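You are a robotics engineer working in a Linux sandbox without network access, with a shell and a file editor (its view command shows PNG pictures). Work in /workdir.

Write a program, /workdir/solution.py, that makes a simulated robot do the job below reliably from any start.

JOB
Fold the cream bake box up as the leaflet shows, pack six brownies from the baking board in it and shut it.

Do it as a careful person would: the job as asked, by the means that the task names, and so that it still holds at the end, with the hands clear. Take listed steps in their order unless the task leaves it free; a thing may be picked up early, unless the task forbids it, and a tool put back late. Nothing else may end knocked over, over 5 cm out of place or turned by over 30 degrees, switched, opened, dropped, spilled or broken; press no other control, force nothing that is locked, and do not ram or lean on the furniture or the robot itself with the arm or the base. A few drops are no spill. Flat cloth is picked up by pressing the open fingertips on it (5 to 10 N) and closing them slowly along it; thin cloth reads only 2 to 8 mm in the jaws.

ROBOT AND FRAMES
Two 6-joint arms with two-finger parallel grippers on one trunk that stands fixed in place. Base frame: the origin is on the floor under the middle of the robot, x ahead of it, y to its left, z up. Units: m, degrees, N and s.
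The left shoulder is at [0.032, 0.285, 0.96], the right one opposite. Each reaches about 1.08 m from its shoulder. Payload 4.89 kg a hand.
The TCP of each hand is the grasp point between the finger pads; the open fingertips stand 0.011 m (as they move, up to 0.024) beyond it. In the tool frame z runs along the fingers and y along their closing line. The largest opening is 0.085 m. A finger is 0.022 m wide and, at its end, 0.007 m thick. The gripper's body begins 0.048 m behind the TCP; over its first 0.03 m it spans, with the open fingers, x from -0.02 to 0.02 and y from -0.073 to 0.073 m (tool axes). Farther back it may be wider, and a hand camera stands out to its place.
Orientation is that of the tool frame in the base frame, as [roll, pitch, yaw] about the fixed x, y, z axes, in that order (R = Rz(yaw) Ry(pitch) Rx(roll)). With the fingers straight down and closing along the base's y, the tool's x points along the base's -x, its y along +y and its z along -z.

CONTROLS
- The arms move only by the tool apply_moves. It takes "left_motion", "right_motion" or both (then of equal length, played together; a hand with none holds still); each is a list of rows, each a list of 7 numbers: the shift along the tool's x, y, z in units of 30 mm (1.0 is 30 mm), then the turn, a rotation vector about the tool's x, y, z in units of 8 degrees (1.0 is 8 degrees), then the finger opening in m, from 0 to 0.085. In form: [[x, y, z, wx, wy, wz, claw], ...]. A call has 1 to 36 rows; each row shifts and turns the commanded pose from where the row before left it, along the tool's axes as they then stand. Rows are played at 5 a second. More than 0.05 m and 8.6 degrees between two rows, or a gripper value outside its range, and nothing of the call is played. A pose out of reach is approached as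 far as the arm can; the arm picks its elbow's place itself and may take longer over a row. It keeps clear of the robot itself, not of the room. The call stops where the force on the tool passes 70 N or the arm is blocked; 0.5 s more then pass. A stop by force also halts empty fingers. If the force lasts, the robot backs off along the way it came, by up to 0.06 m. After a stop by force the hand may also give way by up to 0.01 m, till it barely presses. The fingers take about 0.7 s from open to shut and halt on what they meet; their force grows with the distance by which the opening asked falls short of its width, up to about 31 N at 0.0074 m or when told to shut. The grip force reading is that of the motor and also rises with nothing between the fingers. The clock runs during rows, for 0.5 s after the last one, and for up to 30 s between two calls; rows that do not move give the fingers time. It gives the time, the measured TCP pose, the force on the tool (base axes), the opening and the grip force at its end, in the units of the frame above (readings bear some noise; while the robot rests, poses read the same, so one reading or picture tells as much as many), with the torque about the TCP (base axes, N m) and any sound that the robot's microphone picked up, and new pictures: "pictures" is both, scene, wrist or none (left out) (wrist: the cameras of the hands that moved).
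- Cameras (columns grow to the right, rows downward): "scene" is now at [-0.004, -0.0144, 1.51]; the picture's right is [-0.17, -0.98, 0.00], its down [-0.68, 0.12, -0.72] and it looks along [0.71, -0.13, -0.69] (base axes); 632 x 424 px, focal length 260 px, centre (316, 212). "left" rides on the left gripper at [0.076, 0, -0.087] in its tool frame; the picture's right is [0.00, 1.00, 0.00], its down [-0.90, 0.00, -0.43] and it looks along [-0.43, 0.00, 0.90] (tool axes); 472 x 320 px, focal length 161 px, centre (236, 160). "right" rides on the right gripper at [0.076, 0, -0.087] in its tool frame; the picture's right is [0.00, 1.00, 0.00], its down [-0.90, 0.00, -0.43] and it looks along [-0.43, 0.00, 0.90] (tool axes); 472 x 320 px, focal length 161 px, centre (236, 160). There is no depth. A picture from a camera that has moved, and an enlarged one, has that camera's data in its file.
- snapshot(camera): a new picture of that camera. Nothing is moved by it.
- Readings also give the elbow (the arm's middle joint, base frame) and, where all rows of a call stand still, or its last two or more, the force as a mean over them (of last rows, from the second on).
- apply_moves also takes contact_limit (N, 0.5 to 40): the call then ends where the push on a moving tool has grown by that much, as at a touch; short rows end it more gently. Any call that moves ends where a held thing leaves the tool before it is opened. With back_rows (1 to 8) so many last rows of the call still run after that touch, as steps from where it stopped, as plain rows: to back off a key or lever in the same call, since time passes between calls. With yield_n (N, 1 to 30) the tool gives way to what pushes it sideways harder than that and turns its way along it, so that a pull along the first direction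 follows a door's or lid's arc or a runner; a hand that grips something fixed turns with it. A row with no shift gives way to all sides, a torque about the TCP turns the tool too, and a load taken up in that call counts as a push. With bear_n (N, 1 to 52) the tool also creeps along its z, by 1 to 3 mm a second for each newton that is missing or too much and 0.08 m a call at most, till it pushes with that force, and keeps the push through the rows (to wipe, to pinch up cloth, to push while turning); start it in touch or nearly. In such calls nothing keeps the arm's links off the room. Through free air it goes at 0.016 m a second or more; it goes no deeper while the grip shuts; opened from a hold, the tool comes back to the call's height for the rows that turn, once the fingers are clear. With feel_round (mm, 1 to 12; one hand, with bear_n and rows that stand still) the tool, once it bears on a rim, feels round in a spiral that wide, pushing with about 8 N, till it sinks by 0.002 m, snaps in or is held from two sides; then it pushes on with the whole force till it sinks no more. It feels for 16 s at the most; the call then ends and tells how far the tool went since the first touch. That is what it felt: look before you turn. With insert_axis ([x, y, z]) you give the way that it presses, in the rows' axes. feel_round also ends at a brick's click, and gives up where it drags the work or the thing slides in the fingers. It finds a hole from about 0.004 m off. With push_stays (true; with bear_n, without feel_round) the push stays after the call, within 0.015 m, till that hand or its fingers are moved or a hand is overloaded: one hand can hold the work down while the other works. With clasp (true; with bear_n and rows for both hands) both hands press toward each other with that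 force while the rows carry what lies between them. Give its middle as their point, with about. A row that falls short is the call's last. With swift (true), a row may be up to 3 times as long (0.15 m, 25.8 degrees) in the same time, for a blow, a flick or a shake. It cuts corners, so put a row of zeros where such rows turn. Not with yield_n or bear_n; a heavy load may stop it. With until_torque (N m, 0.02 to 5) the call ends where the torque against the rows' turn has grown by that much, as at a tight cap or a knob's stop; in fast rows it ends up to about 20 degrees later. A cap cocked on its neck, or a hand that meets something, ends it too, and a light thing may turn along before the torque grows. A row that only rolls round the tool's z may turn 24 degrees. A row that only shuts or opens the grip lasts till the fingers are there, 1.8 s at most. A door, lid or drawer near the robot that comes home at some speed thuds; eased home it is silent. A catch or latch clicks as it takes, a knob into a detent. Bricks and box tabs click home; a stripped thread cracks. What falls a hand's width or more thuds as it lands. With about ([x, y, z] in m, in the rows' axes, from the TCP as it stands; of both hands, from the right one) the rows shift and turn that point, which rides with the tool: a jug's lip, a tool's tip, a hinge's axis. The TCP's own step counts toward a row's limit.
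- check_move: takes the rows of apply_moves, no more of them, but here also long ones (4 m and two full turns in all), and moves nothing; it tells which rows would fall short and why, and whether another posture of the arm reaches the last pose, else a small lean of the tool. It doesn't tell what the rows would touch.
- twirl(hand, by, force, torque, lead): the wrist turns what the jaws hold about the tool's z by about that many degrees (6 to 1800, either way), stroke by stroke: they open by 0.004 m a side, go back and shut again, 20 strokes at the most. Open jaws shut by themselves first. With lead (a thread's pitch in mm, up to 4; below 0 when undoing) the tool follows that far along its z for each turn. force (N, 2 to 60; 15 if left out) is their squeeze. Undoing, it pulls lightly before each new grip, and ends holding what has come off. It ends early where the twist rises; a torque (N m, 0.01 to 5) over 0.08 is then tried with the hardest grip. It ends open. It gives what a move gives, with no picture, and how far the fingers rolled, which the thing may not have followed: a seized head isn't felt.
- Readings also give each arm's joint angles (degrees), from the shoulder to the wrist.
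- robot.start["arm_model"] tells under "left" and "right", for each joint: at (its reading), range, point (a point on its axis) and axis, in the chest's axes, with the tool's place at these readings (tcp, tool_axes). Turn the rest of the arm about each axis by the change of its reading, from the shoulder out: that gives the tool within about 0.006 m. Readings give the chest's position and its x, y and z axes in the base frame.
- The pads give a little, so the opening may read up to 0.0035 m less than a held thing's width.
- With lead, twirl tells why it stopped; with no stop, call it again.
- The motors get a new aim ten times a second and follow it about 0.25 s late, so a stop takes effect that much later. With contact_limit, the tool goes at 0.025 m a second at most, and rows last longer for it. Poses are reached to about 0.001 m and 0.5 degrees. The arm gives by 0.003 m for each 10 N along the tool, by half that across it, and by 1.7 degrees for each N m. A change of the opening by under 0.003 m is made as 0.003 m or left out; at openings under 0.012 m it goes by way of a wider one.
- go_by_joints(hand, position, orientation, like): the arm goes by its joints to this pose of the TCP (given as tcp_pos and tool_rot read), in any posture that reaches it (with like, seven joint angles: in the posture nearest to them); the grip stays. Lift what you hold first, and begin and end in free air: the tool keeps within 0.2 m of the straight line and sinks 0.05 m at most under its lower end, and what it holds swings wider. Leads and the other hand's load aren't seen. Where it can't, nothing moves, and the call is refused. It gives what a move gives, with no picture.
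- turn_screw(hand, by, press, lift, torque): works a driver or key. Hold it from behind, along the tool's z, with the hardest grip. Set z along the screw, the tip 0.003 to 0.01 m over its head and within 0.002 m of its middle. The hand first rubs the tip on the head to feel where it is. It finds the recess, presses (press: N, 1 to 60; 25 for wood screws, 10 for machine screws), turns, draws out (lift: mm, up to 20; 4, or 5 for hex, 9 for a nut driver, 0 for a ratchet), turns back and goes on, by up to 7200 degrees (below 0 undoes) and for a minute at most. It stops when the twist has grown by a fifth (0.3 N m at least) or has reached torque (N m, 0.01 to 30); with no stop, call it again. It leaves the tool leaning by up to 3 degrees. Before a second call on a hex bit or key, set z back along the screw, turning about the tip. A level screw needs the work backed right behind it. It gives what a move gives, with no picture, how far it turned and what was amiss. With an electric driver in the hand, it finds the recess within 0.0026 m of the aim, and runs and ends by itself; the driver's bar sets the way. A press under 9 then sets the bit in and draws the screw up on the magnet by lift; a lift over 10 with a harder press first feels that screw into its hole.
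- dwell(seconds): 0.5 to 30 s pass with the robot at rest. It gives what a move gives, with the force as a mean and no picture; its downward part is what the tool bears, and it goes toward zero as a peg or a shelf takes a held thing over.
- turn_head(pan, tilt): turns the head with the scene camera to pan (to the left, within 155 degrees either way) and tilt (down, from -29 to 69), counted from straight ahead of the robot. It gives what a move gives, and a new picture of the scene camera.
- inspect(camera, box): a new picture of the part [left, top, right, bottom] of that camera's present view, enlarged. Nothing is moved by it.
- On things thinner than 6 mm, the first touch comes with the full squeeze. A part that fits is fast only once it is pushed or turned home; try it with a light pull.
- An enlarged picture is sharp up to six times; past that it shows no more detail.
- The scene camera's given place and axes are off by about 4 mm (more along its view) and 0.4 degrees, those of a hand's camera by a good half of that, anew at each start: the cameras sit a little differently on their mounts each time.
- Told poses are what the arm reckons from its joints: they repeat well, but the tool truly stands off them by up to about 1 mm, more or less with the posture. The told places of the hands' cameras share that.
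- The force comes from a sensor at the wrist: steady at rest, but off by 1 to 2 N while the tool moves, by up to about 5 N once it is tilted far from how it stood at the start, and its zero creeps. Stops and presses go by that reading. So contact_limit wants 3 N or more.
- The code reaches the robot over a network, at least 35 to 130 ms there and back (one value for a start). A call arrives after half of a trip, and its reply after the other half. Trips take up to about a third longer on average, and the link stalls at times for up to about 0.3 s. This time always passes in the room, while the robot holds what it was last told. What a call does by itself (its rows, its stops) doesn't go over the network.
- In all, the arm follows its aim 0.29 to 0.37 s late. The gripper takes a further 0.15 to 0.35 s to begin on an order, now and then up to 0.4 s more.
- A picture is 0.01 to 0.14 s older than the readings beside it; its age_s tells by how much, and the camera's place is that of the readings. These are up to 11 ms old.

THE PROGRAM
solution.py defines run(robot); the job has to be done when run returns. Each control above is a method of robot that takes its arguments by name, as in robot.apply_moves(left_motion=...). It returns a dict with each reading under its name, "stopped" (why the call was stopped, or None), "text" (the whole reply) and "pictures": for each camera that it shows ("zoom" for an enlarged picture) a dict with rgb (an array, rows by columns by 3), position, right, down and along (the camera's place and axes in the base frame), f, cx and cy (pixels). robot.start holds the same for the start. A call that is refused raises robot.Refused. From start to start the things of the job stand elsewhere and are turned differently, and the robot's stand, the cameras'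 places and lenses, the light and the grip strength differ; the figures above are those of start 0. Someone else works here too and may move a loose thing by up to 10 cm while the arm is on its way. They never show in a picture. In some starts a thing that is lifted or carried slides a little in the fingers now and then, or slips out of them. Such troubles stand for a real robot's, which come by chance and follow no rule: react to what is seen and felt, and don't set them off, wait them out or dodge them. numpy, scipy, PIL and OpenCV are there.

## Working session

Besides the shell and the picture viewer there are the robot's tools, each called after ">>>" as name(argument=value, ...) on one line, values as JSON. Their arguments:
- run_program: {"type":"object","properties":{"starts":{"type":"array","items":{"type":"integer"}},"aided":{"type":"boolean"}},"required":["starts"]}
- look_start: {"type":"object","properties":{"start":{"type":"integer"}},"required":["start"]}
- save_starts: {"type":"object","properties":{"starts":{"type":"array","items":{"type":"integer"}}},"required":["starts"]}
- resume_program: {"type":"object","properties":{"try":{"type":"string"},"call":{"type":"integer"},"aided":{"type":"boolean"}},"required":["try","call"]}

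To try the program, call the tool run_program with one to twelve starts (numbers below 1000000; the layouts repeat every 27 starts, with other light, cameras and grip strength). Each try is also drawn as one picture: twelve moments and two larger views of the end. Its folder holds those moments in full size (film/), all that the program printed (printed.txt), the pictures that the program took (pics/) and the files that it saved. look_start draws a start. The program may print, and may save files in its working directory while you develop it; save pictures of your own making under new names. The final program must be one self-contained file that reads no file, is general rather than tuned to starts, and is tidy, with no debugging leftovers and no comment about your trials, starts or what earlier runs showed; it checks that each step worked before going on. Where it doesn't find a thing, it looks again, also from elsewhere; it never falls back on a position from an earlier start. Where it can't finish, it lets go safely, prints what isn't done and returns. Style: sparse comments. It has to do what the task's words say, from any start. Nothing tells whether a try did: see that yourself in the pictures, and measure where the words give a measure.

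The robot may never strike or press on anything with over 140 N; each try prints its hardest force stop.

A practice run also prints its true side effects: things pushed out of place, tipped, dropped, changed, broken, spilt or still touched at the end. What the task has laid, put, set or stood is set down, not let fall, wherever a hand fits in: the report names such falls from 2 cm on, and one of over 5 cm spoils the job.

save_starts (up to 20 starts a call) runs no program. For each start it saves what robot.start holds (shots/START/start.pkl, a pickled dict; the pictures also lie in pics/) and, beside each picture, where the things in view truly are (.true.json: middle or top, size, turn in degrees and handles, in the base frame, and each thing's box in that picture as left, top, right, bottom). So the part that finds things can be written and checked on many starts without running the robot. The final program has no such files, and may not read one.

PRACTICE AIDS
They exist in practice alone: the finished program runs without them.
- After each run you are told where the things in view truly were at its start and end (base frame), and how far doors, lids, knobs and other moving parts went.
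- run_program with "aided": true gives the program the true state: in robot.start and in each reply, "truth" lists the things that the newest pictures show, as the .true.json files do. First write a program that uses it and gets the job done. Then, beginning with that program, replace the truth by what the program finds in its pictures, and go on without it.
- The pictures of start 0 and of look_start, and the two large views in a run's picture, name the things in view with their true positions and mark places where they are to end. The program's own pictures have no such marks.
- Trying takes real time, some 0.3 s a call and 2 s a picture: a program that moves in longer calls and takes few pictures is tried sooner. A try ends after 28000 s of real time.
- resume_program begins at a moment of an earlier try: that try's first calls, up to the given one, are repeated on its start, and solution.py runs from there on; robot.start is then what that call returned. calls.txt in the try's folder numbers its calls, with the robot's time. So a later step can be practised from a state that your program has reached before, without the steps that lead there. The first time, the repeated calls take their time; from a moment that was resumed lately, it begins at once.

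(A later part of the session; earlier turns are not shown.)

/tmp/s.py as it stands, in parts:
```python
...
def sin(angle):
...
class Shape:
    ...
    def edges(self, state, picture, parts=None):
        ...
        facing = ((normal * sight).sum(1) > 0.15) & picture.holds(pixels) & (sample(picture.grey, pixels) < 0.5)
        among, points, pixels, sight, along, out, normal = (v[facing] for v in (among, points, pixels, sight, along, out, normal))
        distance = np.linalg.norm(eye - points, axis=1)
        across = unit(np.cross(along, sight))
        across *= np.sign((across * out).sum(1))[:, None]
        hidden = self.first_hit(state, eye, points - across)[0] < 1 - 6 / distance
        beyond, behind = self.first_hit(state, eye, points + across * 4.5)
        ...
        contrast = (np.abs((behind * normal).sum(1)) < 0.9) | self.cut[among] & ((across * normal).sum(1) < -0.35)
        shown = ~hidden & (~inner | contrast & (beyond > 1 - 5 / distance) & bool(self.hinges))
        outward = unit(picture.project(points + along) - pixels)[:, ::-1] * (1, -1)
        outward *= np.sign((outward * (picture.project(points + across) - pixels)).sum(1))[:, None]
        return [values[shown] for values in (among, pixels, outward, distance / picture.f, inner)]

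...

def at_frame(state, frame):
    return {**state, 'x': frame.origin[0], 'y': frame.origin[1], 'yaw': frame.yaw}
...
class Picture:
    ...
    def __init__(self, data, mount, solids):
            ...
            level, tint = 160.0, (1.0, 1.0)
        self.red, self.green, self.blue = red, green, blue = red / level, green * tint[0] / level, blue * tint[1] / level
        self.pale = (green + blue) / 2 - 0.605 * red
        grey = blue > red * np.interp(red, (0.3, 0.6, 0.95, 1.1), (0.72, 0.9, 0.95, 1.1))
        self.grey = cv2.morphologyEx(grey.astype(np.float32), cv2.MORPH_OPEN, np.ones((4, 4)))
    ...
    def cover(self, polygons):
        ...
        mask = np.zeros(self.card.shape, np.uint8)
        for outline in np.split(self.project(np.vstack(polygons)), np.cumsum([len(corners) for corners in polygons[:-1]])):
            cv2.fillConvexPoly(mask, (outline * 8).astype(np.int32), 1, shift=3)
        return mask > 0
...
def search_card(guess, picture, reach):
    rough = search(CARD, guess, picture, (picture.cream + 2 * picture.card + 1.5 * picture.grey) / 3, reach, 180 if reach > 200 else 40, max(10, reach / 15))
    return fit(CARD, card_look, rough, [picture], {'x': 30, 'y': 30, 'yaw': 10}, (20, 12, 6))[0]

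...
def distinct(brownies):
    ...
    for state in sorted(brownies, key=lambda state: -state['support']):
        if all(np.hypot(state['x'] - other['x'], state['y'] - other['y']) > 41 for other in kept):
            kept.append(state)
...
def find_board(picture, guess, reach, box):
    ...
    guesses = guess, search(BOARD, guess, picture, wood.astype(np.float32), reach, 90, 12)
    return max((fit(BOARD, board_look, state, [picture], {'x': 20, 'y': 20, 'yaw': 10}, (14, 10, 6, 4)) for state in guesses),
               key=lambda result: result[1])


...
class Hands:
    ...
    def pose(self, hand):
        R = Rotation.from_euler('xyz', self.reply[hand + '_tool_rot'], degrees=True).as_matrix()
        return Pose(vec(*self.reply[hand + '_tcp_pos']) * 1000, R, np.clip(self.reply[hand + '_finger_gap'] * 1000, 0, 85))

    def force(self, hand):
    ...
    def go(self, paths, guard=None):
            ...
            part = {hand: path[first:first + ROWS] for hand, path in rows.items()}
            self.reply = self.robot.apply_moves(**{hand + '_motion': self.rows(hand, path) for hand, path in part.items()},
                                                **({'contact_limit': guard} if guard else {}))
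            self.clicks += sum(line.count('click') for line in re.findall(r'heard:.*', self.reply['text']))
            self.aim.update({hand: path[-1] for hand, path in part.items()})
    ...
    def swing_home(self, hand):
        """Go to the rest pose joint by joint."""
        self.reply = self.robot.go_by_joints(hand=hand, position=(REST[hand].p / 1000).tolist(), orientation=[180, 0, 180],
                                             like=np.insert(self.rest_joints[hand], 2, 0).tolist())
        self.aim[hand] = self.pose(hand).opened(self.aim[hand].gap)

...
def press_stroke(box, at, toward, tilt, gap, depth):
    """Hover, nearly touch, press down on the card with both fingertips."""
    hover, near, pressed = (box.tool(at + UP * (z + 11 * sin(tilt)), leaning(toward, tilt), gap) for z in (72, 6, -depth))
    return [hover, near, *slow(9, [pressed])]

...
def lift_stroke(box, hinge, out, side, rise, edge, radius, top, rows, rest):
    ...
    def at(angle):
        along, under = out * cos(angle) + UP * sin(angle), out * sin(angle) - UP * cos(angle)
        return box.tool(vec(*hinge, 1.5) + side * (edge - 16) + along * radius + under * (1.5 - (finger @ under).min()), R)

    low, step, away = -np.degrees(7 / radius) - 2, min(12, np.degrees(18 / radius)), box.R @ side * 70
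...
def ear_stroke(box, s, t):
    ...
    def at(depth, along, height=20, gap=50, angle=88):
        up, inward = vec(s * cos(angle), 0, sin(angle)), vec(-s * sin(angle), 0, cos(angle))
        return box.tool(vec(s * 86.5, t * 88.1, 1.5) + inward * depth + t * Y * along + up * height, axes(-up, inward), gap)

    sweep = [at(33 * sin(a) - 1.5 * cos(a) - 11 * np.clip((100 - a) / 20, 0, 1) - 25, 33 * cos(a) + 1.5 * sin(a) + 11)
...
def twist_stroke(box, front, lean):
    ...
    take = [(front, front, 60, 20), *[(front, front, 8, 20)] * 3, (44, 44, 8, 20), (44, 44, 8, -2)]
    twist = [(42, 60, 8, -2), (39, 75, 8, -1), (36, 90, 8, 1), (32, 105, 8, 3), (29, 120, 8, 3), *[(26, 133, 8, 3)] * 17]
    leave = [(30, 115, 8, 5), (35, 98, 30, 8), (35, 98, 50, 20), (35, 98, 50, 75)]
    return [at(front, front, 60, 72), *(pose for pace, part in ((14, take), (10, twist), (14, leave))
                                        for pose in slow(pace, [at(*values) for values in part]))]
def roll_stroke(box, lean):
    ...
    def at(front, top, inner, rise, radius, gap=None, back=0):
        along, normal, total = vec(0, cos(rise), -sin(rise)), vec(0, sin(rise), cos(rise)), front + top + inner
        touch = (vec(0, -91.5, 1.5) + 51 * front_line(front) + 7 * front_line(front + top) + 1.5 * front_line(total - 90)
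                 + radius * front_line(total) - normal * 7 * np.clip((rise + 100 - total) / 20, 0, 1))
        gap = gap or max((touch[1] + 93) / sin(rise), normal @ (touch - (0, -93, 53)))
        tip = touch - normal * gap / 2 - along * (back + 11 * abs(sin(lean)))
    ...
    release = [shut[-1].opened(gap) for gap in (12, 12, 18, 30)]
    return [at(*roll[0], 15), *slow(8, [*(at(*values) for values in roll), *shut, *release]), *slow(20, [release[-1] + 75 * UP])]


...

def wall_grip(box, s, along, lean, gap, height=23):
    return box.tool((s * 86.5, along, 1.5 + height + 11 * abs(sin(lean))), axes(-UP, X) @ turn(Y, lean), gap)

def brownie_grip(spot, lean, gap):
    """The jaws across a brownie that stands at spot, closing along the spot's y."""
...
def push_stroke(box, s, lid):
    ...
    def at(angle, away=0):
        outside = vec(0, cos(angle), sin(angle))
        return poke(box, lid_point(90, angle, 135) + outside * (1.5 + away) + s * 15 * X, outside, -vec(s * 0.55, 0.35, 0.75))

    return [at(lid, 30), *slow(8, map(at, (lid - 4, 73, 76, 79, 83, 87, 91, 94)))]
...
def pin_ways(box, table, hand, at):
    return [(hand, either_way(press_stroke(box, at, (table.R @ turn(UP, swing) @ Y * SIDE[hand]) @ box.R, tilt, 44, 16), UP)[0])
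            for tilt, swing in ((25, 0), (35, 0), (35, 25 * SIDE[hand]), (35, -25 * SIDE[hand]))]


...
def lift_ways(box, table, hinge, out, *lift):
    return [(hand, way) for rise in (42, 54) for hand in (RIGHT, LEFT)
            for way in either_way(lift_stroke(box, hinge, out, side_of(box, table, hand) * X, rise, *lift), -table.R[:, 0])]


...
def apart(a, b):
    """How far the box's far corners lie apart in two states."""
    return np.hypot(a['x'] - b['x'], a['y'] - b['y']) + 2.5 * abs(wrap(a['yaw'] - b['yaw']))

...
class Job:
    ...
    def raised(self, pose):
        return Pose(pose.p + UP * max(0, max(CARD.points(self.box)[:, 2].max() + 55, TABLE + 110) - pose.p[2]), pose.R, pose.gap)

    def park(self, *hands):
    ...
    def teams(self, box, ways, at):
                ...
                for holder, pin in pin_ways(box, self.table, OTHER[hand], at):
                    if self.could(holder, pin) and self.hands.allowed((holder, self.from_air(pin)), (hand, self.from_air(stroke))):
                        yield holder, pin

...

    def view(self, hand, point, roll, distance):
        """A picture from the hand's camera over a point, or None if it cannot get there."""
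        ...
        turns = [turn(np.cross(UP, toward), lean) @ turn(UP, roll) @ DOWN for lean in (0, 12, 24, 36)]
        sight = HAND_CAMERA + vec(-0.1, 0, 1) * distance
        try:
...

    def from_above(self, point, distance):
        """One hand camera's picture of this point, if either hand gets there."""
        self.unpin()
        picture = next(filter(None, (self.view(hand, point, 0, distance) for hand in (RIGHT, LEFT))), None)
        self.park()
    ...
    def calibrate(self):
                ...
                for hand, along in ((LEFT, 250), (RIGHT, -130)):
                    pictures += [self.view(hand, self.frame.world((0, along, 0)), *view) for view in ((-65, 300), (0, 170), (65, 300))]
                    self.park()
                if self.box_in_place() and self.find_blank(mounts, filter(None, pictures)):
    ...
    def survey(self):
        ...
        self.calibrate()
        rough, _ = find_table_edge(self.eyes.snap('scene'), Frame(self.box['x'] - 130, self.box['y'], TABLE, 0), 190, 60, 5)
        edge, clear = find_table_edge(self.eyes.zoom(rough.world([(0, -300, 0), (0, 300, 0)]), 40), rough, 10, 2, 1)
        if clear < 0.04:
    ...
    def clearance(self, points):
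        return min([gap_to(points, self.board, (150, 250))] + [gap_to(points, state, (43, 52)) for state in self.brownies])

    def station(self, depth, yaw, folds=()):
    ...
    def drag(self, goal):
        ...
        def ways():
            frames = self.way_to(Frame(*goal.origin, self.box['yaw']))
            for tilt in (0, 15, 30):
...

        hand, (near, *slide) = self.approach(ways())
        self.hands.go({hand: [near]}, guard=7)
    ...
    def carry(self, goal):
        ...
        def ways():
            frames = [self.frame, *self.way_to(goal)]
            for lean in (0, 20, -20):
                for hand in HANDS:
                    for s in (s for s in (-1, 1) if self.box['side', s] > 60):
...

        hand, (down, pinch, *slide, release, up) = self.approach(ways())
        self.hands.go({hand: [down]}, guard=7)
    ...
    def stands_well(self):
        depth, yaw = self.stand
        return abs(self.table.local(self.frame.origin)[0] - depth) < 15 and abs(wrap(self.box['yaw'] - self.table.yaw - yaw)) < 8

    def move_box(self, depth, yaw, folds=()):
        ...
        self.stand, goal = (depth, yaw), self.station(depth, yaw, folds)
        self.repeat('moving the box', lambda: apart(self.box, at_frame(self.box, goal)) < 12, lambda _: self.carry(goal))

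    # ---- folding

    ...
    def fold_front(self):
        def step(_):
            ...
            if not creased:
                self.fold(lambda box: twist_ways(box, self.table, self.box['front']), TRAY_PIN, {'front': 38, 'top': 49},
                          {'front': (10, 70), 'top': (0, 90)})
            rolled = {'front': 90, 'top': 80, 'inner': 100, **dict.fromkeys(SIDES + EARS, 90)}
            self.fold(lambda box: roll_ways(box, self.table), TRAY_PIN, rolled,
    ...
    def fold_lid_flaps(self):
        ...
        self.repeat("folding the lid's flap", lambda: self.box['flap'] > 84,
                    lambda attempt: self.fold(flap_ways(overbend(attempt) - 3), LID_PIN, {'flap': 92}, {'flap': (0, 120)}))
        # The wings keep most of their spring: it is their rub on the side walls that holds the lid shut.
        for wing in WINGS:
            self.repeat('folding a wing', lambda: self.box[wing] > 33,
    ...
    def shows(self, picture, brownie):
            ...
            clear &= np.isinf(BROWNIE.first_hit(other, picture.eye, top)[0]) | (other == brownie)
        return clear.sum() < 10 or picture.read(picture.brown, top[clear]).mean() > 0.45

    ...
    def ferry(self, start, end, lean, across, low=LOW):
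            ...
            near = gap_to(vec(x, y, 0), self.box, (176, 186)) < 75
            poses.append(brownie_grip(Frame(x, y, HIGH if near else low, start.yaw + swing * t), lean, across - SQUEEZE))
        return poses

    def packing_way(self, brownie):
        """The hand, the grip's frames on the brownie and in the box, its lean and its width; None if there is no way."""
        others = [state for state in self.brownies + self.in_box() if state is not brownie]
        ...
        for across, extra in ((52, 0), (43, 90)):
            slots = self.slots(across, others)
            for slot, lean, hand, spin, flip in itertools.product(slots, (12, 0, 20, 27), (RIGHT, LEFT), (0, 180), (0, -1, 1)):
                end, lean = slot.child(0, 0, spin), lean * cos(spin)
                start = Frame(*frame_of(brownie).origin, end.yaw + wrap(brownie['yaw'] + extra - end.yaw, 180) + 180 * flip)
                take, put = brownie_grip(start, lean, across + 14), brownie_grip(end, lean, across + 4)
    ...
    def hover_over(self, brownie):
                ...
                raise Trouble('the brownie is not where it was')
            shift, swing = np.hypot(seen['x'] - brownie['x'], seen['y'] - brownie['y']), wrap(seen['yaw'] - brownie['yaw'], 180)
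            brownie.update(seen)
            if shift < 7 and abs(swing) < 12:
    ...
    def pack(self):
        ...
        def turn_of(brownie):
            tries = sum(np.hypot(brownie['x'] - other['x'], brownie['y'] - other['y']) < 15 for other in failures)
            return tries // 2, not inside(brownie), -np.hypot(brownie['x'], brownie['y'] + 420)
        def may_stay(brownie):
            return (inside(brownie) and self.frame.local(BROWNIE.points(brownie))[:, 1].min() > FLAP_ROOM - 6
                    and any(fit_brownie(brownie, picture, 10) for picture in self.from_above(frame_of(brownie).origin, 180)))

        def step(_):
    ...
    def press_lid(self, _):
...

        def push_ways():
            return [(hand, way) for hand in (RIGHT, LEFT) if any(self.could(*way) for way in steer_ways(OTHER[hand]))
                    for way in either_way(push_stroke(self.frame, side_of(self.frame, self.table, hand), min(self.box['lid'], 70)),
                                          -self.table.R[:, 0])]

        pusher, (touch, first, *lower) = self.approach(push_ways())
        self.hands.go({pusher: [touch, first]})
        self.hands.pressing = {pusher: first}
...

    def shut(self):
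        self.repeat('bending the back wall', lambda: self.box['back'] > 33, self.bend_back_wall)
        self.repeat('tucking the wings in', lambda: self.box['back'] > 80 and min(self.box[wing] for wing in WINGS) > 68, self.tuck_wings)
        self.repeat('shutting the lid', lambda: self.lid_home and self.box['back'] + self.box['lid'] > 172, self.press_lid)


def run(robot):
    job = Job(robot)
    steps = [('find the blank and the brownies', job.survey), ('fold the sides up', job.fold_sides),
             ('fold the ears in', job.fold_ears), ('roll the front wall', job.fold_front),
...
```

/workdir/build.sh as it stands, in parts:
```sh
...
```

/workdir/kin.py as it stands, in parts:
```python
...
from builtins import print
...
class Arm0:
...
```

```bash
cd /workdir; export OMP_NUM_THREADS=1; timeout 300 python3 dry.py 2>&1 | sort -n | sed 's/cpu=[0-9]*//' > /tmp/dry_before.txt; grep -c FAIL /tmp/dry_before.txt; cp -r src src_051; cat > /tmp/e.py <<'EOF'
import sys; sys.path.insert(0,'/workdir')
from ed import *
# vision
sub('b',"""        among, points, pixels, sight, along, out, normal = (v[facing] for v in (among, points, pixels, sight, along, out, normal))
""","""        among, points, pixels, sight = (values[facing] for values in (among, points, pixels, sight))
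        along, out, normal = along[facing], out[facing], normal[facing]
""")
sub('b',"""        self.red, self.green, self.blue = red, green, blue = red / level, green * tint[0] / level, blue * tint[1] / level
""","""        red, green, blue = red / level, green * tint[0] / level, blue * tint[1] / level
        self.red, self.green = red, green
""")
sub('b',"""        for outline in np.split(self.project(np.vstack(polygons)), np.cumsum([len(corners) for corners in polygons[:-1]])):
""","""        ends = np.cumsum([len(corners) for corners in polygons[:-1]])
        for outline in np.split(self.project(np.vstack(polygons)), ends):
""")
sub('b',"""    rough = search(CARD, guess, picture, (picture.cream + 2 * picture.card + 1.5 * picture.grey) / 3, reach, 180 if reach > 200 else 40, max(10, reach / 15))
""","""    image = (picture.cream + 2 * picture.card + 1.5 * picture.grey) / 3
    rough = search(CARD, guess, picture, image, reach, 180 if reach > 200 else 40, max(10, reach / 15))
""")
sub('b',"""    return max((fit(BOARD, board_look, state, [picture], {'x': 20, 'y': 20, 'yaw': 10}, (14, 10, 6, 4)) for state in guesses),
               key=lambda result: result[1])
""","""    fits = [fit(BOARD, board_look, state, [picture], {'x': 20, 'y': 20, 'yaw': 10}, (14, 10, 6, 4))
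            for state in guesses]
    return max(fits, key=lambda result: result[1])
""")
# robot
sub('c',"""        return Pose(vec(*self.reply[hand + '_tcp_pos']) * 1000, R, np.clip(self.reply[hand + '_finger_gap'] * 1000, 0, 85))
""","""        gap = np.clip(self.reply[hand + '_finger_gap'] * 1000, 0, 85)
        return Pose(vec(*self.reply[hand + '_tcp_pos']) * 1000, R, gap)
""")
sub('c',"""            self.reply = self.robot.apply_moves(**{hand + '_motion': self.rows(hand, path) for hand, path in part.items()},
                                                **({'contact_limit': guard} if guard else {}))
""","""            motions = {hand + '_motion': self.rows(hand, path) for hand, path in part.items()}
            self.reply = self.robot.apply_moves(**motions, **({'contact_limit': guard} if guard else {}))
""")
sub('c',"""        self.reply = self.robot.go_by_joints(hand=hand, position=(REST[hand].p / 1000).tolist(), orientation=[180, 0, 180],
                                             like=np.insert(self.rest_joints[hand], 2, 0).tolist())
""","""        position, like = (REST[hand].p / 1000).tolist(), np.insert(self.rest_joints[hand], 2, 0).tolist()
        self.reply = self.robot.go_by_joints(hand=hand, position=position, orientation=[180, 0, 180], like=like)
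""")
# strokes
sub('d',"""    hover, near, pressed = (box.tool(at + UP * (z + 11 * sin(tilt)), leaning(toward, tilt), gap) for z in (72, 6, -depth))
""","""    R = leaning(toward, tilt)
    hover, near, pressed = (box.tool(at + UP * (z + 11 * sin(tilt)), R, gap) for z in (72, 6, -depth))
""")
sub('d',"""        return box.tool(vec(*hinge, 1.5) + side * (edge - 16) + along * radius + under * (1.5 - (finger @ under).min()), R)
""","""        touch = vec(*hinge, 1.5) + side * (edge - 16) + along * radius + 1.5 * under
        return box.tool(touch - under * (finger @ under).min(), R)
""")
sub('d',"""        return box.tool(vec(s * 86.5, t * 88.1, 1.5) + inward * depth + t * Y * along + up * height, axes(-up, inward), gap)
""","""        tip = vec(s * 86.5, t * (88.1 + along), 1.5) + inward * depth + up * height
        return box.tool(tip, axes(-up, inward), gap)
""")
sub('d',"""    twist = [(42, 60, 8, -2), (39, 75, 8, -1), (36, 90, 8, 1), (32, 105, 8, 3), (29, 120, 8, 3), *[(26, 133, 8, 3)] * 17]
""","""    twist = [(42, 60, 8, -2), (39, 75, 8, -1), (36, 90, 8, 1), (32, 105, 8, 3), (29, 120, 8, 3),
             *[(26, 133, 8, 3)] * 17]
""")
sub('d',"""        touch = (vec(0, -91.5, 1.5) + 51 * front_line(front) + 7 * front_line(front + top) + 1.5 * front_line(total - 90)
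                 + radius * front_line(total) - normal * 7 * np.clip((rise + 100 - total) / 20, 0, 1))
""","""        crease = vec(0, -91.5, 1.5) + 51 * front_line(front) + 7 * front_line(front + top)
        touch = crease + radius * front_line(total) + 1.5 * front_line(total - 90)
        touch -= normal * 7 * np.clip((rise + 100 - total) / 20, 0, 1)
""")
sub('d',"""    return [at(*roll[0], 15), *slow(8, [*(at(*values) for values in roll), *shut, *release]), *slow(20, [release[-1] + 75 * UP])]
""","""    work = [*(at(*values) for values in roll), *shut, *release]
    return [at(*roll[0], 15), *slow(8, work), *slow(20, [release[-1] + 75 * UP])]
""")
sub('d',"""        return poke(box, lid_point(90, angle, 135) + outside * (1.5 + away) + s * 15 * X, outside, -vec(s * 0.55, 0.35, 0.75))
""","""        point = lid_point(90, angle, 135) + outside * (1.5 + away) + s * 15 * X
        return poke(box, point, outside, -vec(s * 0.55, 0.35, 0.75))
""")
# job
sub('e',"""    return [(hand, either_way(press_stroke(box, at, (table.R @ turn(UP, swing) @ Y * SIDE[hand]) @ box.R, tilt, 44, 16), UP)[0])
            for tilt, swing in ((25, 0), (35, 0), (35, 25 * SIDE[hand]), (35, -25 * SIDE[hand]))]
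""","""    for tilt, swing in ((25, 0), (35, 0), (35, 25), (35, -25)):
        toward = table.R @ turn(UP, swing * SIDE[hand]) @ Y * SIDE[hand]
        yield hand, either_way(press_stroke(box, at, toward @ box.R, tilt, 44, 16), UP)[0]
""")
sub('e',"""    return [(hand, way) for rise in (42, 54) for hand in (RIGHT, LEFT)
            for way in either_way(lift_stroke(box, hinge, out, side_of(box, table, hand) * X, rise, *lift), -table.R[:, 0])]
""","""    return [(hand, way) for rise in (42, 54) for hand in (RIGHT, LEFT) for way in either_way(
        lift_stroke(box, hinge, out, side_of(box, table, hand) * X, rise, *lift), -table.R[:, 0])]
""")
sub('e',"""        return Pose(pose.p + UP * max(0, max(CARD.points(self.box)[:, 2].max() + 55, TABLE + 110) - pose.p[2]), pose.R, pose.gap)
""","""        height = max(CARD.points(self.box)[:, 2].max() + 55, TABLE + 110)
        return Pose(pose.p + UP * max(0, height - pose.p[2]), pose.R, pose.gap)
""")
sub('e',"""                    if self.could(holder, pin) and self.hands.allowed((holder, self.from_air(pin)), (hand, self.from_air(stroke))):
""","""                    turns = (holder, self.from_air(pin)), (hand, self.from_air(stroke))
                    if self.could(holder, pin) and self.hands.allowed(*turns):
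""")
sub('e',"""                    pictures += [self.view(hand, self.frame.world((0, along, 0)), *view) for view in ((-65, 300), (0, 170), (65, 300))]
""","""                    point = self.frame.world((0, along, 0))
                    pictures += [self.view(hand, point, *view) for view in ((-65, 300), (0, 170), (65, 300))]
""")
sub('e',"""        rough, _ = find_table_edge(self.eyes.snap('scene'), Frame(self.box['x'] - 130, self.box['y'], TABLE, 0), 190, 60, 5)
""","""        guess = Frame(self.box['x'] - 130, self.box['y'], TABLE, 0)
        rough, _ = find_table_edge(self.eyes.snap('scene'), guess, 190, 60, 5)
""")
sub('e',"""        return min([gap_to(points, self.board, (150, 250))] + [gap_to(points, state, (43, 52)) for state in self.brownies])
""","""        gaps = [gap_to(points, state, (43, 52)) for state in self.brownies]
        return min([gap_to(points, self.board, (150, 250)), *gaps])
""")
cut('e',"""            frames = self.way_to(Frame(*goal.origin, self.box['yaw']))""","        hand, (near, *slide) =","""            frames, toward = self.way_to(Frame(*goal.origin, self.box['yaw'])), -self.table.R[:, 0] @ self.frame.R
            for tilt, hand in itertools.product((0, 15, 30), HANDS):
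                hover, near, pressed = press_stroke(self.frame, (10, 30, 3), toward, tilt, 70, 5)
                slide = slow(12, [pressed + 1.05 * (frame.origin - self.frame.origin) for frame in frames])
                yield from ((hand, way) for way in either_way([hover, near, pressed, *slide], -X))

""")
cut('e',"""            for lean in (0, 20, -20):
                for hand in HANDS:""","        hand, (down, pinch","""            walls = [s for _, s in SIDES if self.box['side', s] > 60]
            for lean, hand, s in itertools.product((0, 20, -20), HANDS, walls):
                stroke = carry_stroke(frames, s, lean)
                yield from ((hand, way) for way in either_way(stroke, -X))

""")
sub('e',"frames = [self.frame, *self.way_to(goal)]","frames = [self.frame, *self.way_to(goal), goal]")
cut('d',"def wall_grip(","def brownie_grip",'''def carry_stroke(frames, s, lean):
    """The jaws pinch a side wall and slide the box through these frames."""
    def at(box, gap, height=23):
        return box.tool((s * 86.5, 15, 1.5 + height + 11 * abs(sin(lean))), axes(-UP, X) @ turn(Y, lean), gap)

    first, last = frames[0], frames[-1]
    return [at(first, 36, 85), at(first, 36), *slow(25, [at(box, 0) for box in frames]), at(last, 30), at(last, 30, 85)]


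''')
sub('e',"""        return abs(self.table.local(self.frame.origin)[0] - depth) < 15 and abs(wrap(self.box['yaw'] - self.table.yaw - yaw)) < 8
""","""        return (abs(self.table.local(self.frame.origin)[0] - depth) < 15
                and abs(wrap(self.box['yaw'] - self.table.yaw - yaw)) < 8)
""")
sub('e',"""        self.repeat('moving the box', lambda: apart(self.box, at_frame(self.box, goal)) < 12, lambda _: self.carry(goal))
""","""        self.repeat('moving the box', lambda: apart(self.box, at_frame(self.box, goal)) < 12,
                    lambda _: self.carry(goal))
""")
sub('e',"""                self.fold(lambda box: twist_ways(box, self.table, self.box['front']), TRAY_PIN, {'front': 38, 'top': 49},
                          {'front': (10, 70), 'top': (0, 90)})
""","""                self.fold(lambda box: twist_ways(box, self.table, self.box['front']), TRAY_PIN,
                          {'front': 38, 'top': 49}, {'front': (10, 70), 'top': (0, 90)})
""")
sub('e',"""                    lambda attempt: self.fold(flap_ways(overbend(attempt) - 3), LID_PIN, {'flap': 92}, {'flap': (0, 120)}))
""","""                    lambda attempt: self.fold(flap_ways(overbend(attempt) - 3), LID_PIN,
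                                              {'flap': 92}, {'flap': (0, 120)}))
""")
# pack
sub('f',"""            poses.append(brownie_grip(Frame(x, y, HIGH if near else low, start.yaw + swing * t), lean, across - SQUEEZE))
""","""            spot = Frame(x, y, HIGH if near else low, start.yaw + swing * t)
            poses.append(brownie_grip(spot, lean, across - SQUEEZE))
""")
sub('f','''"""The hand, the grip's frames on the brownie and in the box, its lean and its width; None if there is no way."""''','''"""The hand, the grip's frames on the brownie and in the box, its lean and its width; or None."""''')
sub('f',"""            slots = self.slots(across, others)
            for slot, lean, hand, spin, flip in itertools.product(slots, (12, 0, 20, 27), (RIGHT, LEFT), (0, 180), (0, -1, 1)):
""","""            options = self.slots(across, others), (12, 0, 20, 27), (RIGHT, LEFT), (0, 180), (0, -180, 180)
            for slot, lean, hand, spin, flip in itertools.product(*options):
""")
sub('f',"180) + 180 * flip)","180) + flip)")
sub('f',"""            shift, swing = np.hypot(seen['x'] - brownie['x'], seen['y'] - brownie['y']), wrap(seen['yaw'] - brownie['yaw'], 180)
""","""            shift, swing = distance(seen, brownie), wrap(seen['yaw'] - brownie['yaw'], 180)
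""")
sub('f',"sum(np.hypot(brownie['x'] - other['x'], brownie['y'] - other['y']) < 15 for","sum(distance(brownie, other) < 15 for")
sub('b',"def at_frame(state, frame):","""def distance(a, b):
    return np.hypot(a['x'] - b['x'], a['y'] - b['y'])


def at_frame(state, frame):""")
sub('b',"np.hypot(state['x'] - other['x'], state['y'] - other['y']) > 41","distance(state, other) > 41")
sub('e',"np.hypot(a['x'] - b['x'], a['y'] - b['y']) + 2.5","distance(a, b) + 2.5")
sub('b',"""        distance = np.linalg.norm(eye - points, axis=1)""","""        depth = np.linalg.norm(eye - points, axis=1)""")
sub('b',"1 - 6 / distance","1 - 6 / depth"); sub('b',"1 - 5 / distance","1 - 5 / depth"); sub('b',"outward, distance / picture.f","outward, depth / picture.f")
sub('e',"def view(self, hand, point, roll, distance):","def view(self, hand, point, roll, height):"); sub('e',"vec(-0.1, 0, 1) * distance","vec(-0.1, 0, 1) * height")
sub('e',"def from_above(self, point, distance):","def from_above(self, point, height):"); sub('e',"self.view(hand, point, 0, distance)","self.view(hand, point, 0, height)")
sub('f',"""            return (inside(brownie) and self.frame.local(BROWNIE.points(brownie))[:, 1].min() > FLAP_ROOM - 6
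                    and any(fit_brownie(brownie, picture, 10) for picture in self.from_above(frame_of(brownie).origin, 180)))
""","""            fits = inside(brownie) and self.frame.local(BROWNIE.points(brownie))[:, 1].min() > FLAP_ROOM - 6
            pictures = self.from_above(frame_of(brownie).origin, 180) if fits else []
            return any(fit_brownie(brownie, picture, 10) for picture in pictures)
""")
cut('f',"        def push_ways():","        pusher, (touch","""        def push_ways():
            for hand in (RIGHT, LEFT):
                if any(self.could(*way) for way in steer_ways(OTHER[hand])):
                    stroke = push_stroke(self.frame, side_of(self.frame, self.table, hand), min(self.box['lid'], 70))
                    yield from ((hand, way) for way in either_way(stroke, -self.table.R[:, 0]))

""")
cut('f',"    def shut(self):","\n\ndef run(","""    def shut(self):
        def tucked():
            return self.box['back'] > 80 and min(self.box[wing] for wing in WINGS) > 68

        def home():
            return self.lid_home and self.box['back'] + self.box['lid'] > 172

        self.repeat('bending the back wall', lambda: self.box['back'] > 33, self.bend_back_wall)
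        self.repeat('tucking the wings in', tucked, self.tuck_wings)
        self.repeat('shutting the lid', home, self.press_lid)
""")
sub('f',"top[clear]).mean() > 0.45","top[clear]).mean() > 0.5")
EOF
python3 /tmp/e.py; awk 'length>120{print FILENAME":"FNR":"$0}' src/*.py; grep -n "wall_grip\|distance" src/*.py | cut -c1-150; timeout 250 python3 dry.py 2>&1 | sort -n | sed 's/cpu=[0-9]*//' > /tmp/dry_after.txt; diff /tmp/dry_before.txt /tmp/dry_after.txt | cut -c1-260 | head
```

```text
0
src/b_vision.py:138:def distance(a, b):
src/b_vision.py:419:        if all(distance(state, other) > 41 for other in kept):
src/e_job.py:70:    return distance(a, b) + 2.5 * abs(wrap(a['yaw'] - b['yaw']))
src/e_job.py:242:        """Ever wider and other views of the box, each with the distance within which to search it."""
src/e_job.py:318:        """Views of the places where the board may be, each with a guess and the distance within which to search."""
src/f_pack.py:94:            shift, swing = distance(seen, brownie), wrap(seen['yaw'] - brownie['yaw'], 180)
src/f_pack.py:162:            tries = sum(distance(brownie, other) < 15 for other in failures)
```

```bash
cd /workdir; cat > faults.py <<'EOF'
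RNG=None; PLAN={}
_init=Job.__init__
def init(j,robot):
    global RNG
    _init(j,robot); RNG=np.random.default_rng(int(robot.start['pictures']['scene']['rgb'].sum())+SALT if 'scene' in robot.start.get('pictures',{}) else SALT)
    PLAN.update(move=set(RNG.choice(np.arange(1,16),3,replace=False).tolist()),n=0,forget=int(RNG.integers(1,6)),drop=int(RNG.integers(0,9)),board=int(RNG.integers(1,9)),nb=0,seat=RNG.random()<.6,busy=False)
    print('PLAN',PLAN)
Job.__init__=init
_ap=Job.approach
def approach(j,ways):
    if not PLAN['busy'] and not j.hands.pressing:
        PLAN['n']+=1
        if PLAN['n'] in PLAN['move']:
            PLAN['busy']=True; saved=dict(j.box); u=j.table.local(j.frame.origin)
            try:
                flat=max(j.box[s] for s in SIDES)<60
                goal=j.table.child(np.clip(u[0]+RNG.uniform(-40,60),20 if not flat else 120,max(u[0],200)),u[1]+RNG.uniform(30,80),j.box['yaw']-j.table.yaw+(0 if flat else RNG.uniform(-20,20)))
                print('FAULT move',PLAN['n'],traceback.extract_stack()[-2].name,goal.origin-j.frame.origin,round(goal.yaw-j.box['yaw']))
                (j.drag if flat else j.carry)(goal)
            except Trouble as e: print('  fault failed',e); j.let_go()
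            j.box=saved; PLAN['busy']=False
    return _ap(j,ways)
Job.approach=approach
_bp=Job.board_pictures
def board_pictures(j):
    PLAN['nb']+=1
    for k,(p,g,r) in enumerate(_bp(j)):
        if PLAN['nb']==PLAN['board'] and p.camera=='scene': print('FAULT board'); continue
        yield p,g,r
Job.board_pictures=board_pictures
_np=Job.note_packed
def note_packed(j,b):
    if len(j.packed)==PLAN['forget']: PLAN['forget']=-1; print('FAULT forget'); return
    _np(j,b)
Job.note_packed=note_packed
_lw=Job.lower
def lower(j,hand,spot,lean,across):
    if len(j.packed)==PLAN['drop']:
        PLAN['drop']=-1; print('FAULT drop'); a=j.hands.aim[hand]; b=a+vec(*RNG.uniform(-22,22,2),0)
        j.hands.go({hand:[b,b.opened(70),b.opened(70),b.opened(70),b.opened(70),a]})
    _lw(j,hand,spot,lean,across)
Job.lower=lower
_st=seat_stroke
def seat_stroke(box,*a):
    if PLAN['seat'] and not PLAN.get('sq'): return [p+25*UP for p in _st(box,*a)]
    return _st(box,*a)
_sq=squeeze_stroke
def squeeze_stroke(*a):
    if not PLAN.get('sq'): print('FAULT seat')
    PLAN['sq']=1; return _sq(*a)
EOF
X="SALT=0
$(cat faults.py)" bash dev.sh 9
```

```text
(no output)
```

>>> run_program(starts=[37,43,45,46,48,50], aided=true)

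```text
start 37: the program ran to its end; ended at 478 s after 264 calls; force stops 0; side effects: none; picture: runs/052_start37/film.png
truly, at the start (base frame, m): cream bake box middle [0.778, 0.179, 0.741], turned -2.0 degrees; brownie middle [0.963, -0.199, 0.761], turned -10.0 degrees; cream bake box inside top [0.778, 0.181, 0.743], turned -2.0 degrees; brownie middle [0.898, -0.107, 0.761], turned -8.0 degrees; brownie middle [0.974, -0.117, 0.761], turned -4.0 degrees; brownie middle [0.952, -0.281, 0.761], turned -12.0 degrees; brownie middle [0.877, -0.271, 0.761], turned -8.0 degrees; brownie middle [0.887, -0.189, 0.761], turned -7.0 degrees; cream bake box left back ear middle [0.671, 0.3, 0.741], turned to 0.0 degrees (shut 90.0, open 0.0); cream bake box left side middle [0.666, 0.183, 0.741], turned to -0.0 degrees (shut 90.0, open 0.0); cream bake box back wall middle [0.783, 0.296, 0.741], turned to -0.0 degrees (shut 90.0, open 0.0); cream bake box left lid wing middle [0.685, 0.415, 0.741], turned to 0.0 degrees (shut 90.0, open 0.0); cream bake box lid middle [0.787, 0.408, 0.741], turned to 0.0 degrees (shut 90.0, open 0.0); cream bake box left front ear middle [0.662, 0.066, 0.741], turned to -0.0 degrees (shut 90.0, open 0.0); cream bake box right back ear middle [0.894, 0.292, 0.741], turned to 0.0 degrees (shut 90.0, open 0.0); cream bake box front wall middle [0.774, 0.062, 0.741], turned to -0.0 degrees (shut 90.0, open 0.0)
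truly, at the end (base frame, m): cream bake box middle [0.647, 0.122, 0.741], turned -94.0 degrees; brownie middle [0.963, -0.199, 0.761], turned -10.0 degrees; cream bake box inside top [0.648, 0.122, 0.743], turned -94.0 degrees; brownie middle [0.898, -0.107, 0.761], turned -8.0 degrees; brownie middle [0.974, -0.117, 0.761], turned -4.0 degrees; brownie middle [0.952, -0.281, 0.761], turned -12.0 degrees; brownie middle [0.877, -0.271, 0.761], turned -8.0 degrees; brownie middle [0.887, -0.189, 0.761], turned -7.0 degrees
truly, parts that move: cream bake box left back ear turns from 90 (shut) to 0 (open) degrees: 0 at the start, -49.8 to 92.8 on the way, 92.8 at the end; cream bake box left side turns from 90 (shut) to 0 (open) degrees: -0 at the start, -0 to 152.5 on the way, 88.6 at the end; cream bake box back wall turns from 90 (shut) to 0 (open) degrees: -0 at the start, -2.1 to -0 on the way, -0.1 at the end; cream bake box left lid wing turns from 90 (shut) to 0 (open) degrees: 0 at the start, 0 to 0 on the way, 0 at the end; cream bake box lid turns from 90 (shut) to 0 (open) degrees: 0 at the start, 0 to 0.1 on the way, 0 at the end; cream bake box left front ear turns from 90 (shut) to 0 (open) degrees: -0 at the start, -49.9 to 88.7 on the way, 87.9 at the end; cream bake box right back ear turns from 90 (shut) to 0 (open) degrees: 0 at the start, -30 to 99 on the way, 98 at the end; cream bake box front wall turns from 90 (shut) to 0 (open) degrees: -0 at the start, -0.3 to 0.1 on the way, -0.2 at the end

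start 43: the program ran to its end; ended at 938 s after 562 calls; force stops 0; side effects: bake brownie2 was dropped, not set down; brownie was let fall 5 cm into its place; picture: runs/052_start43/film.png
truly, at the start (base frame, m): cream bake box middle [0.862, 0.22, 0.741], turned 22.0 degrees; brownie middle [0.799, -0.146, 0.761], turned 159.0 degrees; cream bake box inside top [0.862, 0.222, 0.743], turned 22.0 degrees; brownie middle [0.843, -0.249, 0.761], turned 161.0 degrees; brownie middle [0.871, -0.171, 0.761], turned 161.0 degrees; brownie middle [0.898, -0.092, 0.761], turned 161.0 degrees; brownie middle [0.772, -0.224, 0.761], turned 164.0 degrees; brownie middle [0.826, -0.067, 0.761], turned 156.0 degrees; cream bake box left back ear middle [0.715, 0.286, 0.741], turned to 0.0 degrees (shut 90.0, open 0.0); cream bake box left side middle [0.759, 0.178, 0.741], turned to 0.0 degrees (shut 90.0, open 0.0); cream bake box left lid wing middle [0.68, 0.397, 0.741], turned to 0.0 degrees (shut 90.0, open 0.0); cream bake box left front ear middle [0.803, 0.069, 0.741], turned to -0.0 degrees (shut 90.0, open 0.0); cream bake box back wall middle [0.818, 0.329, 0.741], turned to -0.0 degrees (shut 90.0, open 0.0); cream bake box lid middle [0.776, 0.433, 0.741], turned to 0.0 degrees (shut 90.0, open 0.0)
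truly, at the end (base frame, m): cream bake box middle [0.743, 0.1, 0.741], turned 90.0 degrees; brownie middle [0.79, 0.131, 0.754], turned 180.0 degrees; cream bake box inside top [0.741, 0.1, 0.743], turned 90.0 degrees; brownie middle [0.799, 0.074, 0.754], turned -180.0 degrees; brownie middle [0.748, 0.063, 0.754], turned -179.0 degrees; brownie middle [0.741, 0.13, 0.754], turned 180.0 degrees; brownie middle [0.693, 0.065, 0.754], turned -180.0 degrees; brownie middle [0.692, 0.132, 0.754], turned 180.0 degrees; cream bake box right lid wing middle [0.524, 0.196, 0.804], turned to 42.4 degrees (shut 90.0, open 0.0)
truly, parts that move: cream bake box left back ear turns from 90 (shut) to 0 (open) degrees: 0 at the start, -41.7 to 86.9 on the way, 86.8 at the end; cream bake box left side turns from 90 (shut) to 0 (open) degrees: 0 at the start, 0 to 150.3 on the way, 90.2 at the end; cream bake box left lid wing turns from 90 (shut) to 0 (open) degrees: 0 at the start, 0 to 41.4 on the way, 41.3 at the end; cream bake box left front ear turns from 90 (shut) to 0 (open) degrees: -0 at the start, -41.7 to 92 on the way, 89.6 at the end; cream bake box back wall turns from 90 (shut) to 0 (open) degrees: -0 at the start, -0.2 to 21.9 on the way, 21.4 at the end; cream bake box lid turns from 90 (shut) to 0 (open) degrees: 0 at the start, 0 to 12.6 on the way, 12.6 at the end; cream bake box lid flap turns from 90 (shut) to 0 (open) degrees: 0 at the start, 0 to 146.9 on the way, 88.4 at the end; cream bake box right lid wing turns from 90 (shut) to 0 (open) degrees: 0 at the start, 0 to 42.5 on the way, 42.4 at the end

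start 45: the program ran to its end; ended at 1060 s after 549 calls; force stops 0; side effects: none; picture: runs/052_start45/film.png
truly, at the start (base frame, m): cream bake box middle [0.849, 0.12, 0.741], turned 19.0 degrees; brownie middle [0.743, -0.136, 0.761], turned 66.0 degrees; cream bake box inside top [0.848, 0.121, 0.743], turned 19.0 degrees; brownie middle [0.891, -0.21, 0.761], turned 59.0 degrees; brownie middle [0.857, -0.278, 0.761], turned 63.0 degrees; brownie middle [0.709, -0.204, 0.761], turned 63.0 degrees; brownie middle [0.817, -0.173, 0.761], turned 61.0 degrees; brownie middle [0.783, -0.241, 0.761], turned 63.0 degrees; cream bake box left back ear middle [0.705, 0.194, 0.741], turned to 0.0 degrees (shut 90.0, open 0.0); cream bake box left side middle [0.743, 0.083, 0.741], turned to 0.0 degrees (shut 90.0, open 0.0); cream bake box left lid wing middle [0.677, 0.306, 0.741], turned to 0.0 degrees (shut 90.0, open 0.0); cream bake box back wall middle [0.811, 0.231, 0.741], turned to -0.0 degrees (shut 90.0, open 0.0); cream bake box left front ear middle [0.781, -0.028, 0.741], turned to -0.0 degrees (shut 90.0, open 0.0); cream bake box lid middle [0.774, 0.337, 0.741], turned to 0.0 degrees (shut 90.0, open 0.0); baking board middle [0.8, -0.207, 0.745], turned 63.0 degrees; cream bake box lid flap middle [0.739, 0.438, 0.741], turned to 0.0 degrees (shut 90.0, open 0.0)
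truly, at the end (base frame, m): cream bake box middle [0.745, 0.04, 0.741], turned 91.0 degrees
truly, parts that move: cream bake box left back ear turns from 90 (shut) to 0 (open) degrees: 0 at the start, -48.9 to 90 on the way, 90 at the end; cream bake box left side turns from 90 (shut) to 0 (open) degrees: 0 at the start, 0 to 152.2 on the way, 89.9 at the end; cream bake box left lid wing turns from 90 (shut) to 0 (open) degrees: 0 at the start, 0 to 90.6 on the way, 87.9 at the end; cream bake box back wall turns from 90 (shut) to 0 (open) degrees: -0 at the start, -0.3 to 90.4 on the way, 90.4 at the end; cream bake box left front ear turns from 90 (shut) to 0 (open) degrees: -0 at the start, -48.9 to 92.2 on the way, 89.6 at the end; cream bake box lid turns from 90 (shut) to 0 (open) degrees: 0 at the start, -0.7 to 91.6 on the way, 91.6 at the end; cream bake box lid flap turns from 90 (shut) to 0 (open) degrees: 0 at the start, 0 to 148.7 on the way, 89.1 at the end; cream bake box right lid wing turns from 90 (shut) to 0 (open) degrees: 0 at the start, 0 to 92.8 on the way, 87.9 at the end

start 46: the program ran to its end; ended at 1095 s after 629 calls; force stops 0; side effects: none; picture: runs/052_start46/film.png
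truly, at the start (base frame, m): cream bake box middle [0.783, 0.102, 0.741], turned -32.0 degrees; brownie middle [0.882, -0.22, 0.761], turned -15.0 degrees; cream bake box inside top [0.784, 0.104, 0.743], turned -32.0 degrees; brownie middle [0.81, -0.196, 0.761], turned -19.0 degrees; brownie middle [0.83, -0.378, 0.761], turned -23.0 degrees; brownie middle [0.784, -0.275, 0.761], turned -18.0 degrees; brownie middle [0.856, -0.299, 0.761], turned -21.0 degrees; brownie middle [0.758, -0.353, 0.761], turned -19.0 degrees; cream bake box left side middle [0.688, 0.162, 0.741], turned to 0.0 degrees (shut 90.0, open 0.0); cream bake box left front ear middle [0.626, 0.063, 0.741], turned to -0.0 degrees (shut 90.0, open 0.0); cream bake box left back ear middle [0.75, 0.261, 0.741], turned to 0.0 degrees (shut 90.0, open 0.0); baking board middle [0.82, -0.287, 0.745], turned -19.0 degrees; cream bake box front wall middle [0.721, 0.003, 0.741], turned to -0.0 degrees (shut 90.0, open 0.0); cream bake box wall top middle [0.705, -0.021, 0.741], turned to -0.0 degrees (shut 90.0, open 0.0); cream bake box back wall middle [0.846, 0.202, 0.741], turned to -0.0 degrees (shut 90.0, open 0.0); cream bake box inner wall middle [0.69, -0.045, 0.741], turned to 0.0 degrees (shut 90.0, open 0.0)
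truly, at the end (base frame, m): cream bake box middle [0.742, 0.039, 0.741], turned 90.0 degrees; brownie middle [0.79, 0.076, 0.754], turned 0.0 degrees; cream bake box inside top [0.74, 0.039, 0.743], turned 90.0 degrees; brownie middle [0.791, 0.009, 0.754], turned 0.0 degrees; brownie middle [0.741, 0.074, 0.754], turned 0.0 degrees; brownie middle [0.74, 0.007, 0.754], turned 0.0 degrees; brownie middle [0.758, -0.353, 0.761], turned -19.0 degrees; brownie middle [0.784, -0.275, 0.761], turned -18.0 degrees
truly, parts that move: cream bake box left side turns from 90 (shut) to 0 (open) degrees: 0 at the start, 0 to 154.4 on the way, 90 at the end; cream bake box left front ear turns from 90 (shut) to 0 (open) degrees: -0 at the start, -56.8 to 90 on the way, 89.6 at the end; cream bake box left back ear turns from 90 (shut) to 0 (open) degrees: 0 at the start, -56.7 to 90.5 on the way, 88.7 at the end; cream bake box front wall turns from 90 (shut) to 0 (open) degrees: -0 at the start, -0.5 to 90.5 on the way, 89.4 at the end; cream bake box wall top turns from 90 (shut) to 0 (open) degrees: -0 at the start, -0 to 90.8 on the way, 90.8 at the end; cream bake box back wall turns from 90 (shut) to 0 (open) degrees: -0 at the start, -0.6 to 22.7 on the way, 21.7 at the end; cream bake box inner wall turns from 90 (shut) to 0 (open) degrees: 0 at the start, 0 to 110.4 on the way, 88.4 at the end; cream bake box lid turns from 90 (shut) to 0 (open) degrees: 0 at the start, -0.9 to 12 on the way, -0.9 at the end

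start 48: the program ran to its end; ended at 1058 s after 540 calls; force stops 0; side effects: none; picture: runs/052_start48/film.png
truly, at the start (base frame, m): cream bake box middle [0.841, 0.202, 0.741], turned 15.0 degrees; brownie middle [0.831, -0.245, 0.761], turned -87.0 degrees; cream bake box inside top [0.84, 0.203, 0.743], turned 15.0 degrees; brownie middle [0.748, -0.252, 0.761], turned -90.0 degrees; brownie middle [0.913, -0.238, 0.761], turned -82.0 degrees; brownie middle [0.742, -0.176, 0.761], turned -85.0 degrees; brownie middle [0.907, -0.162, 0.761], turned -85.0 degrees; brownie middle [0.824, -0.169, 0.761], turned -85.0 degrees; cream bake box left back ear middle [0.703, 0.286, 0.741], turned to 0.0 degrees (shut 90.0, open 0.0); cream bake box left side middle [0.733, 0.173, 0.741], turned to 0.0 degrees (shut 90.0, open 0.0); baking board middle [0.828, -0.207, 0.745], turned -85.0 degrees; cream bake box left lid wing middle [0.682, 0.4, 0.741], turned to 0.0 degrees (shut 90.0, open 0.0); cream bake box back wall middle [0.811, 0.315, 0.741], turned to -0.0 degrees (shut 90.0, open 0.0); cream bake box left front ear middle [0.763, 0.059, 0.741], turned to -0.0 degrees (shut 90.0, open 0.0); cream bake box lid middle [0.782, 0.423, 0.741], turned to 0.0 degrees (shut 90.0, open 0.0); cream bake box front wall middle [0.871, 0.088, 0.741], turned to -0.0 degrees (shut 90.0, open 0.0)
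truly, at the end (base frame, m): cream bake box middle [0.745, 0.043, 0.741], turned 91.0 degrees
truly, parts that move: cream bake box left back ear turns from 90 (shut) to 0 (open) degrees: 0 at the start, -53.1 to 90 on the way, 90 at the end; cream bake box left side turns from 90 (shut) to 0 (open) degrees: 0 at the start, 0 to 153.4 on the way, 89.9 at the end; cream bake box left lid wing turns from 90 (shut) to 0 (open) degrees: 0 at the start, 0 to 93.3 on the way, 88 at the end; cream bake box back wall turns from 90 (shut) to 0 (open) degrees: -0 at the start, -0.3 to 90.5 on the way, 90.5 at the end; cream bake box left front ear turns from 90 (shut) to 0 (open) degrees: -0 at the start, -53.1 to 91.4 on the way, 89.6 at the end; cream bake box lid turns from 90 (shut) to 0 (open) degrees: 0 at the start, -0.7 to 91.7 on the way, 91.7 at the end; cream bake box front wall turns from 90 (shut) to 0 (open) degrees: -0 at the start, -0.1 to 90.6 on the way, 89.4 at the end; cream bake box lid flap turns from 90 (shut) to 0 (open) degrees: 0 at the start, 0 to 153.2 on the way, 90.8 at the end

start 50: the program ran to its end; ended at 1092 s after 587 calls; force stops 0; side effects: bake brownie0 was dropped, not set down; brownie was let fall 6 cm into its place; picture: runs/052_start50/film.png
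truly, at the start (base frame, m): cream bake box middle [0.838, 0.167, 0.741], turned 7.0 degrees; brownie middle [0.911, -0.211, 0.761], turned 145.0 degrees; cream bake box inside top [0.837, 0.169, 0.743], turned 7.0 degrees; brownie middle [0.849, -0.167, 0.761], turned 140.0 degrees; brownie middle [0.801, -0.235, 0.761], turned 143.0 degrees; brownie middle [0.754, -0.303, 0.761], turned 148.0 degrees; brownie middle [0.864, -0.279, 0.761], turned 145.0 degrees; brownie middle [0.816, -0.347, 0.761], turned 145.0 degrees; cream bake box left side middle [0.726, 0.153, 0.741], turned to 0.0 degrees (shut 90.0, open 0.0); cream bake box left back ear middle [0.712, 0.269, 0.741], turned to 0.0 degrees (shut 90.0, open 0.0); cream bake box left front ear middle [0.741, 0.037, 0.741], turned to -0.0 degrees (shut 90.0, open 0.0); cream bake box back wall middle [0.823, 0.284, 0.741], turned to -0.0 degrees (shut 90.0, open 0.0); cream bake box front wall middle [0.852, 0.051, 0.741], turned to -0.0 degrees (shut 90.0, open 0.0); cream bake box left lid wing middle [0.707, 0.385, 0.741], turned to 0.0 degrees (shut 90.0, open 0.0); cream bake box wall top middle [0.856, 0.022, 0.741], turned to -0.0 degrees (shut 90.0, open 0.0); cream bake box lid middle [0.809, 0.395, 0.741], turned to 0.0 degrees (shut 90.0, open 0.0)
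truly, at the end (base frame, m): cream bake box middle [0.741, 0.04, 0.741], turned 91.0 degrees
truly, parts that move: cream bake box left side turns from 90 (shut) to 0 (open) degrees: 0 at the start, 0 to 157.9 on the way, 89.8 at the end; cream bake box left back ear turns from 90 (shut) to 0 (open) degrees: 0 at the start, -67.9 to 90 on the way, 89.6 at the end; cream bake box left front ear turns from 90 (shut) to 0 (open) degrees: -0 at the start, -68 to 90 on the way, 89.6 at the end; cream bake box back wall turns from 90 (shut) to 0 (open) degrees: -0 at the start, -0.1 to 90.3 on the way, 89.4 at the end; cream bake box front wall turns from 90 (shut) to 0 (open) degrees: -0 at the start, -0.2 to 90.5 on the way, 89.4 at the end; cream bake box left lid wing turns from 90 (shut) to 0 (open) degrees: 0 at the start, 0 to 92.4 on the way, 87.9 at the end; cream bake box wall top turns from 90 (shut) to 0 (open) degrees: -0 at the start, -0 to 92.9 on the way, 88.8 at the end; cream bake box lid turns from 90 (shut) to 0 (open) degrees: 0 at the start, -0.8 to 91.7 on the way, 91.7 at the end
```

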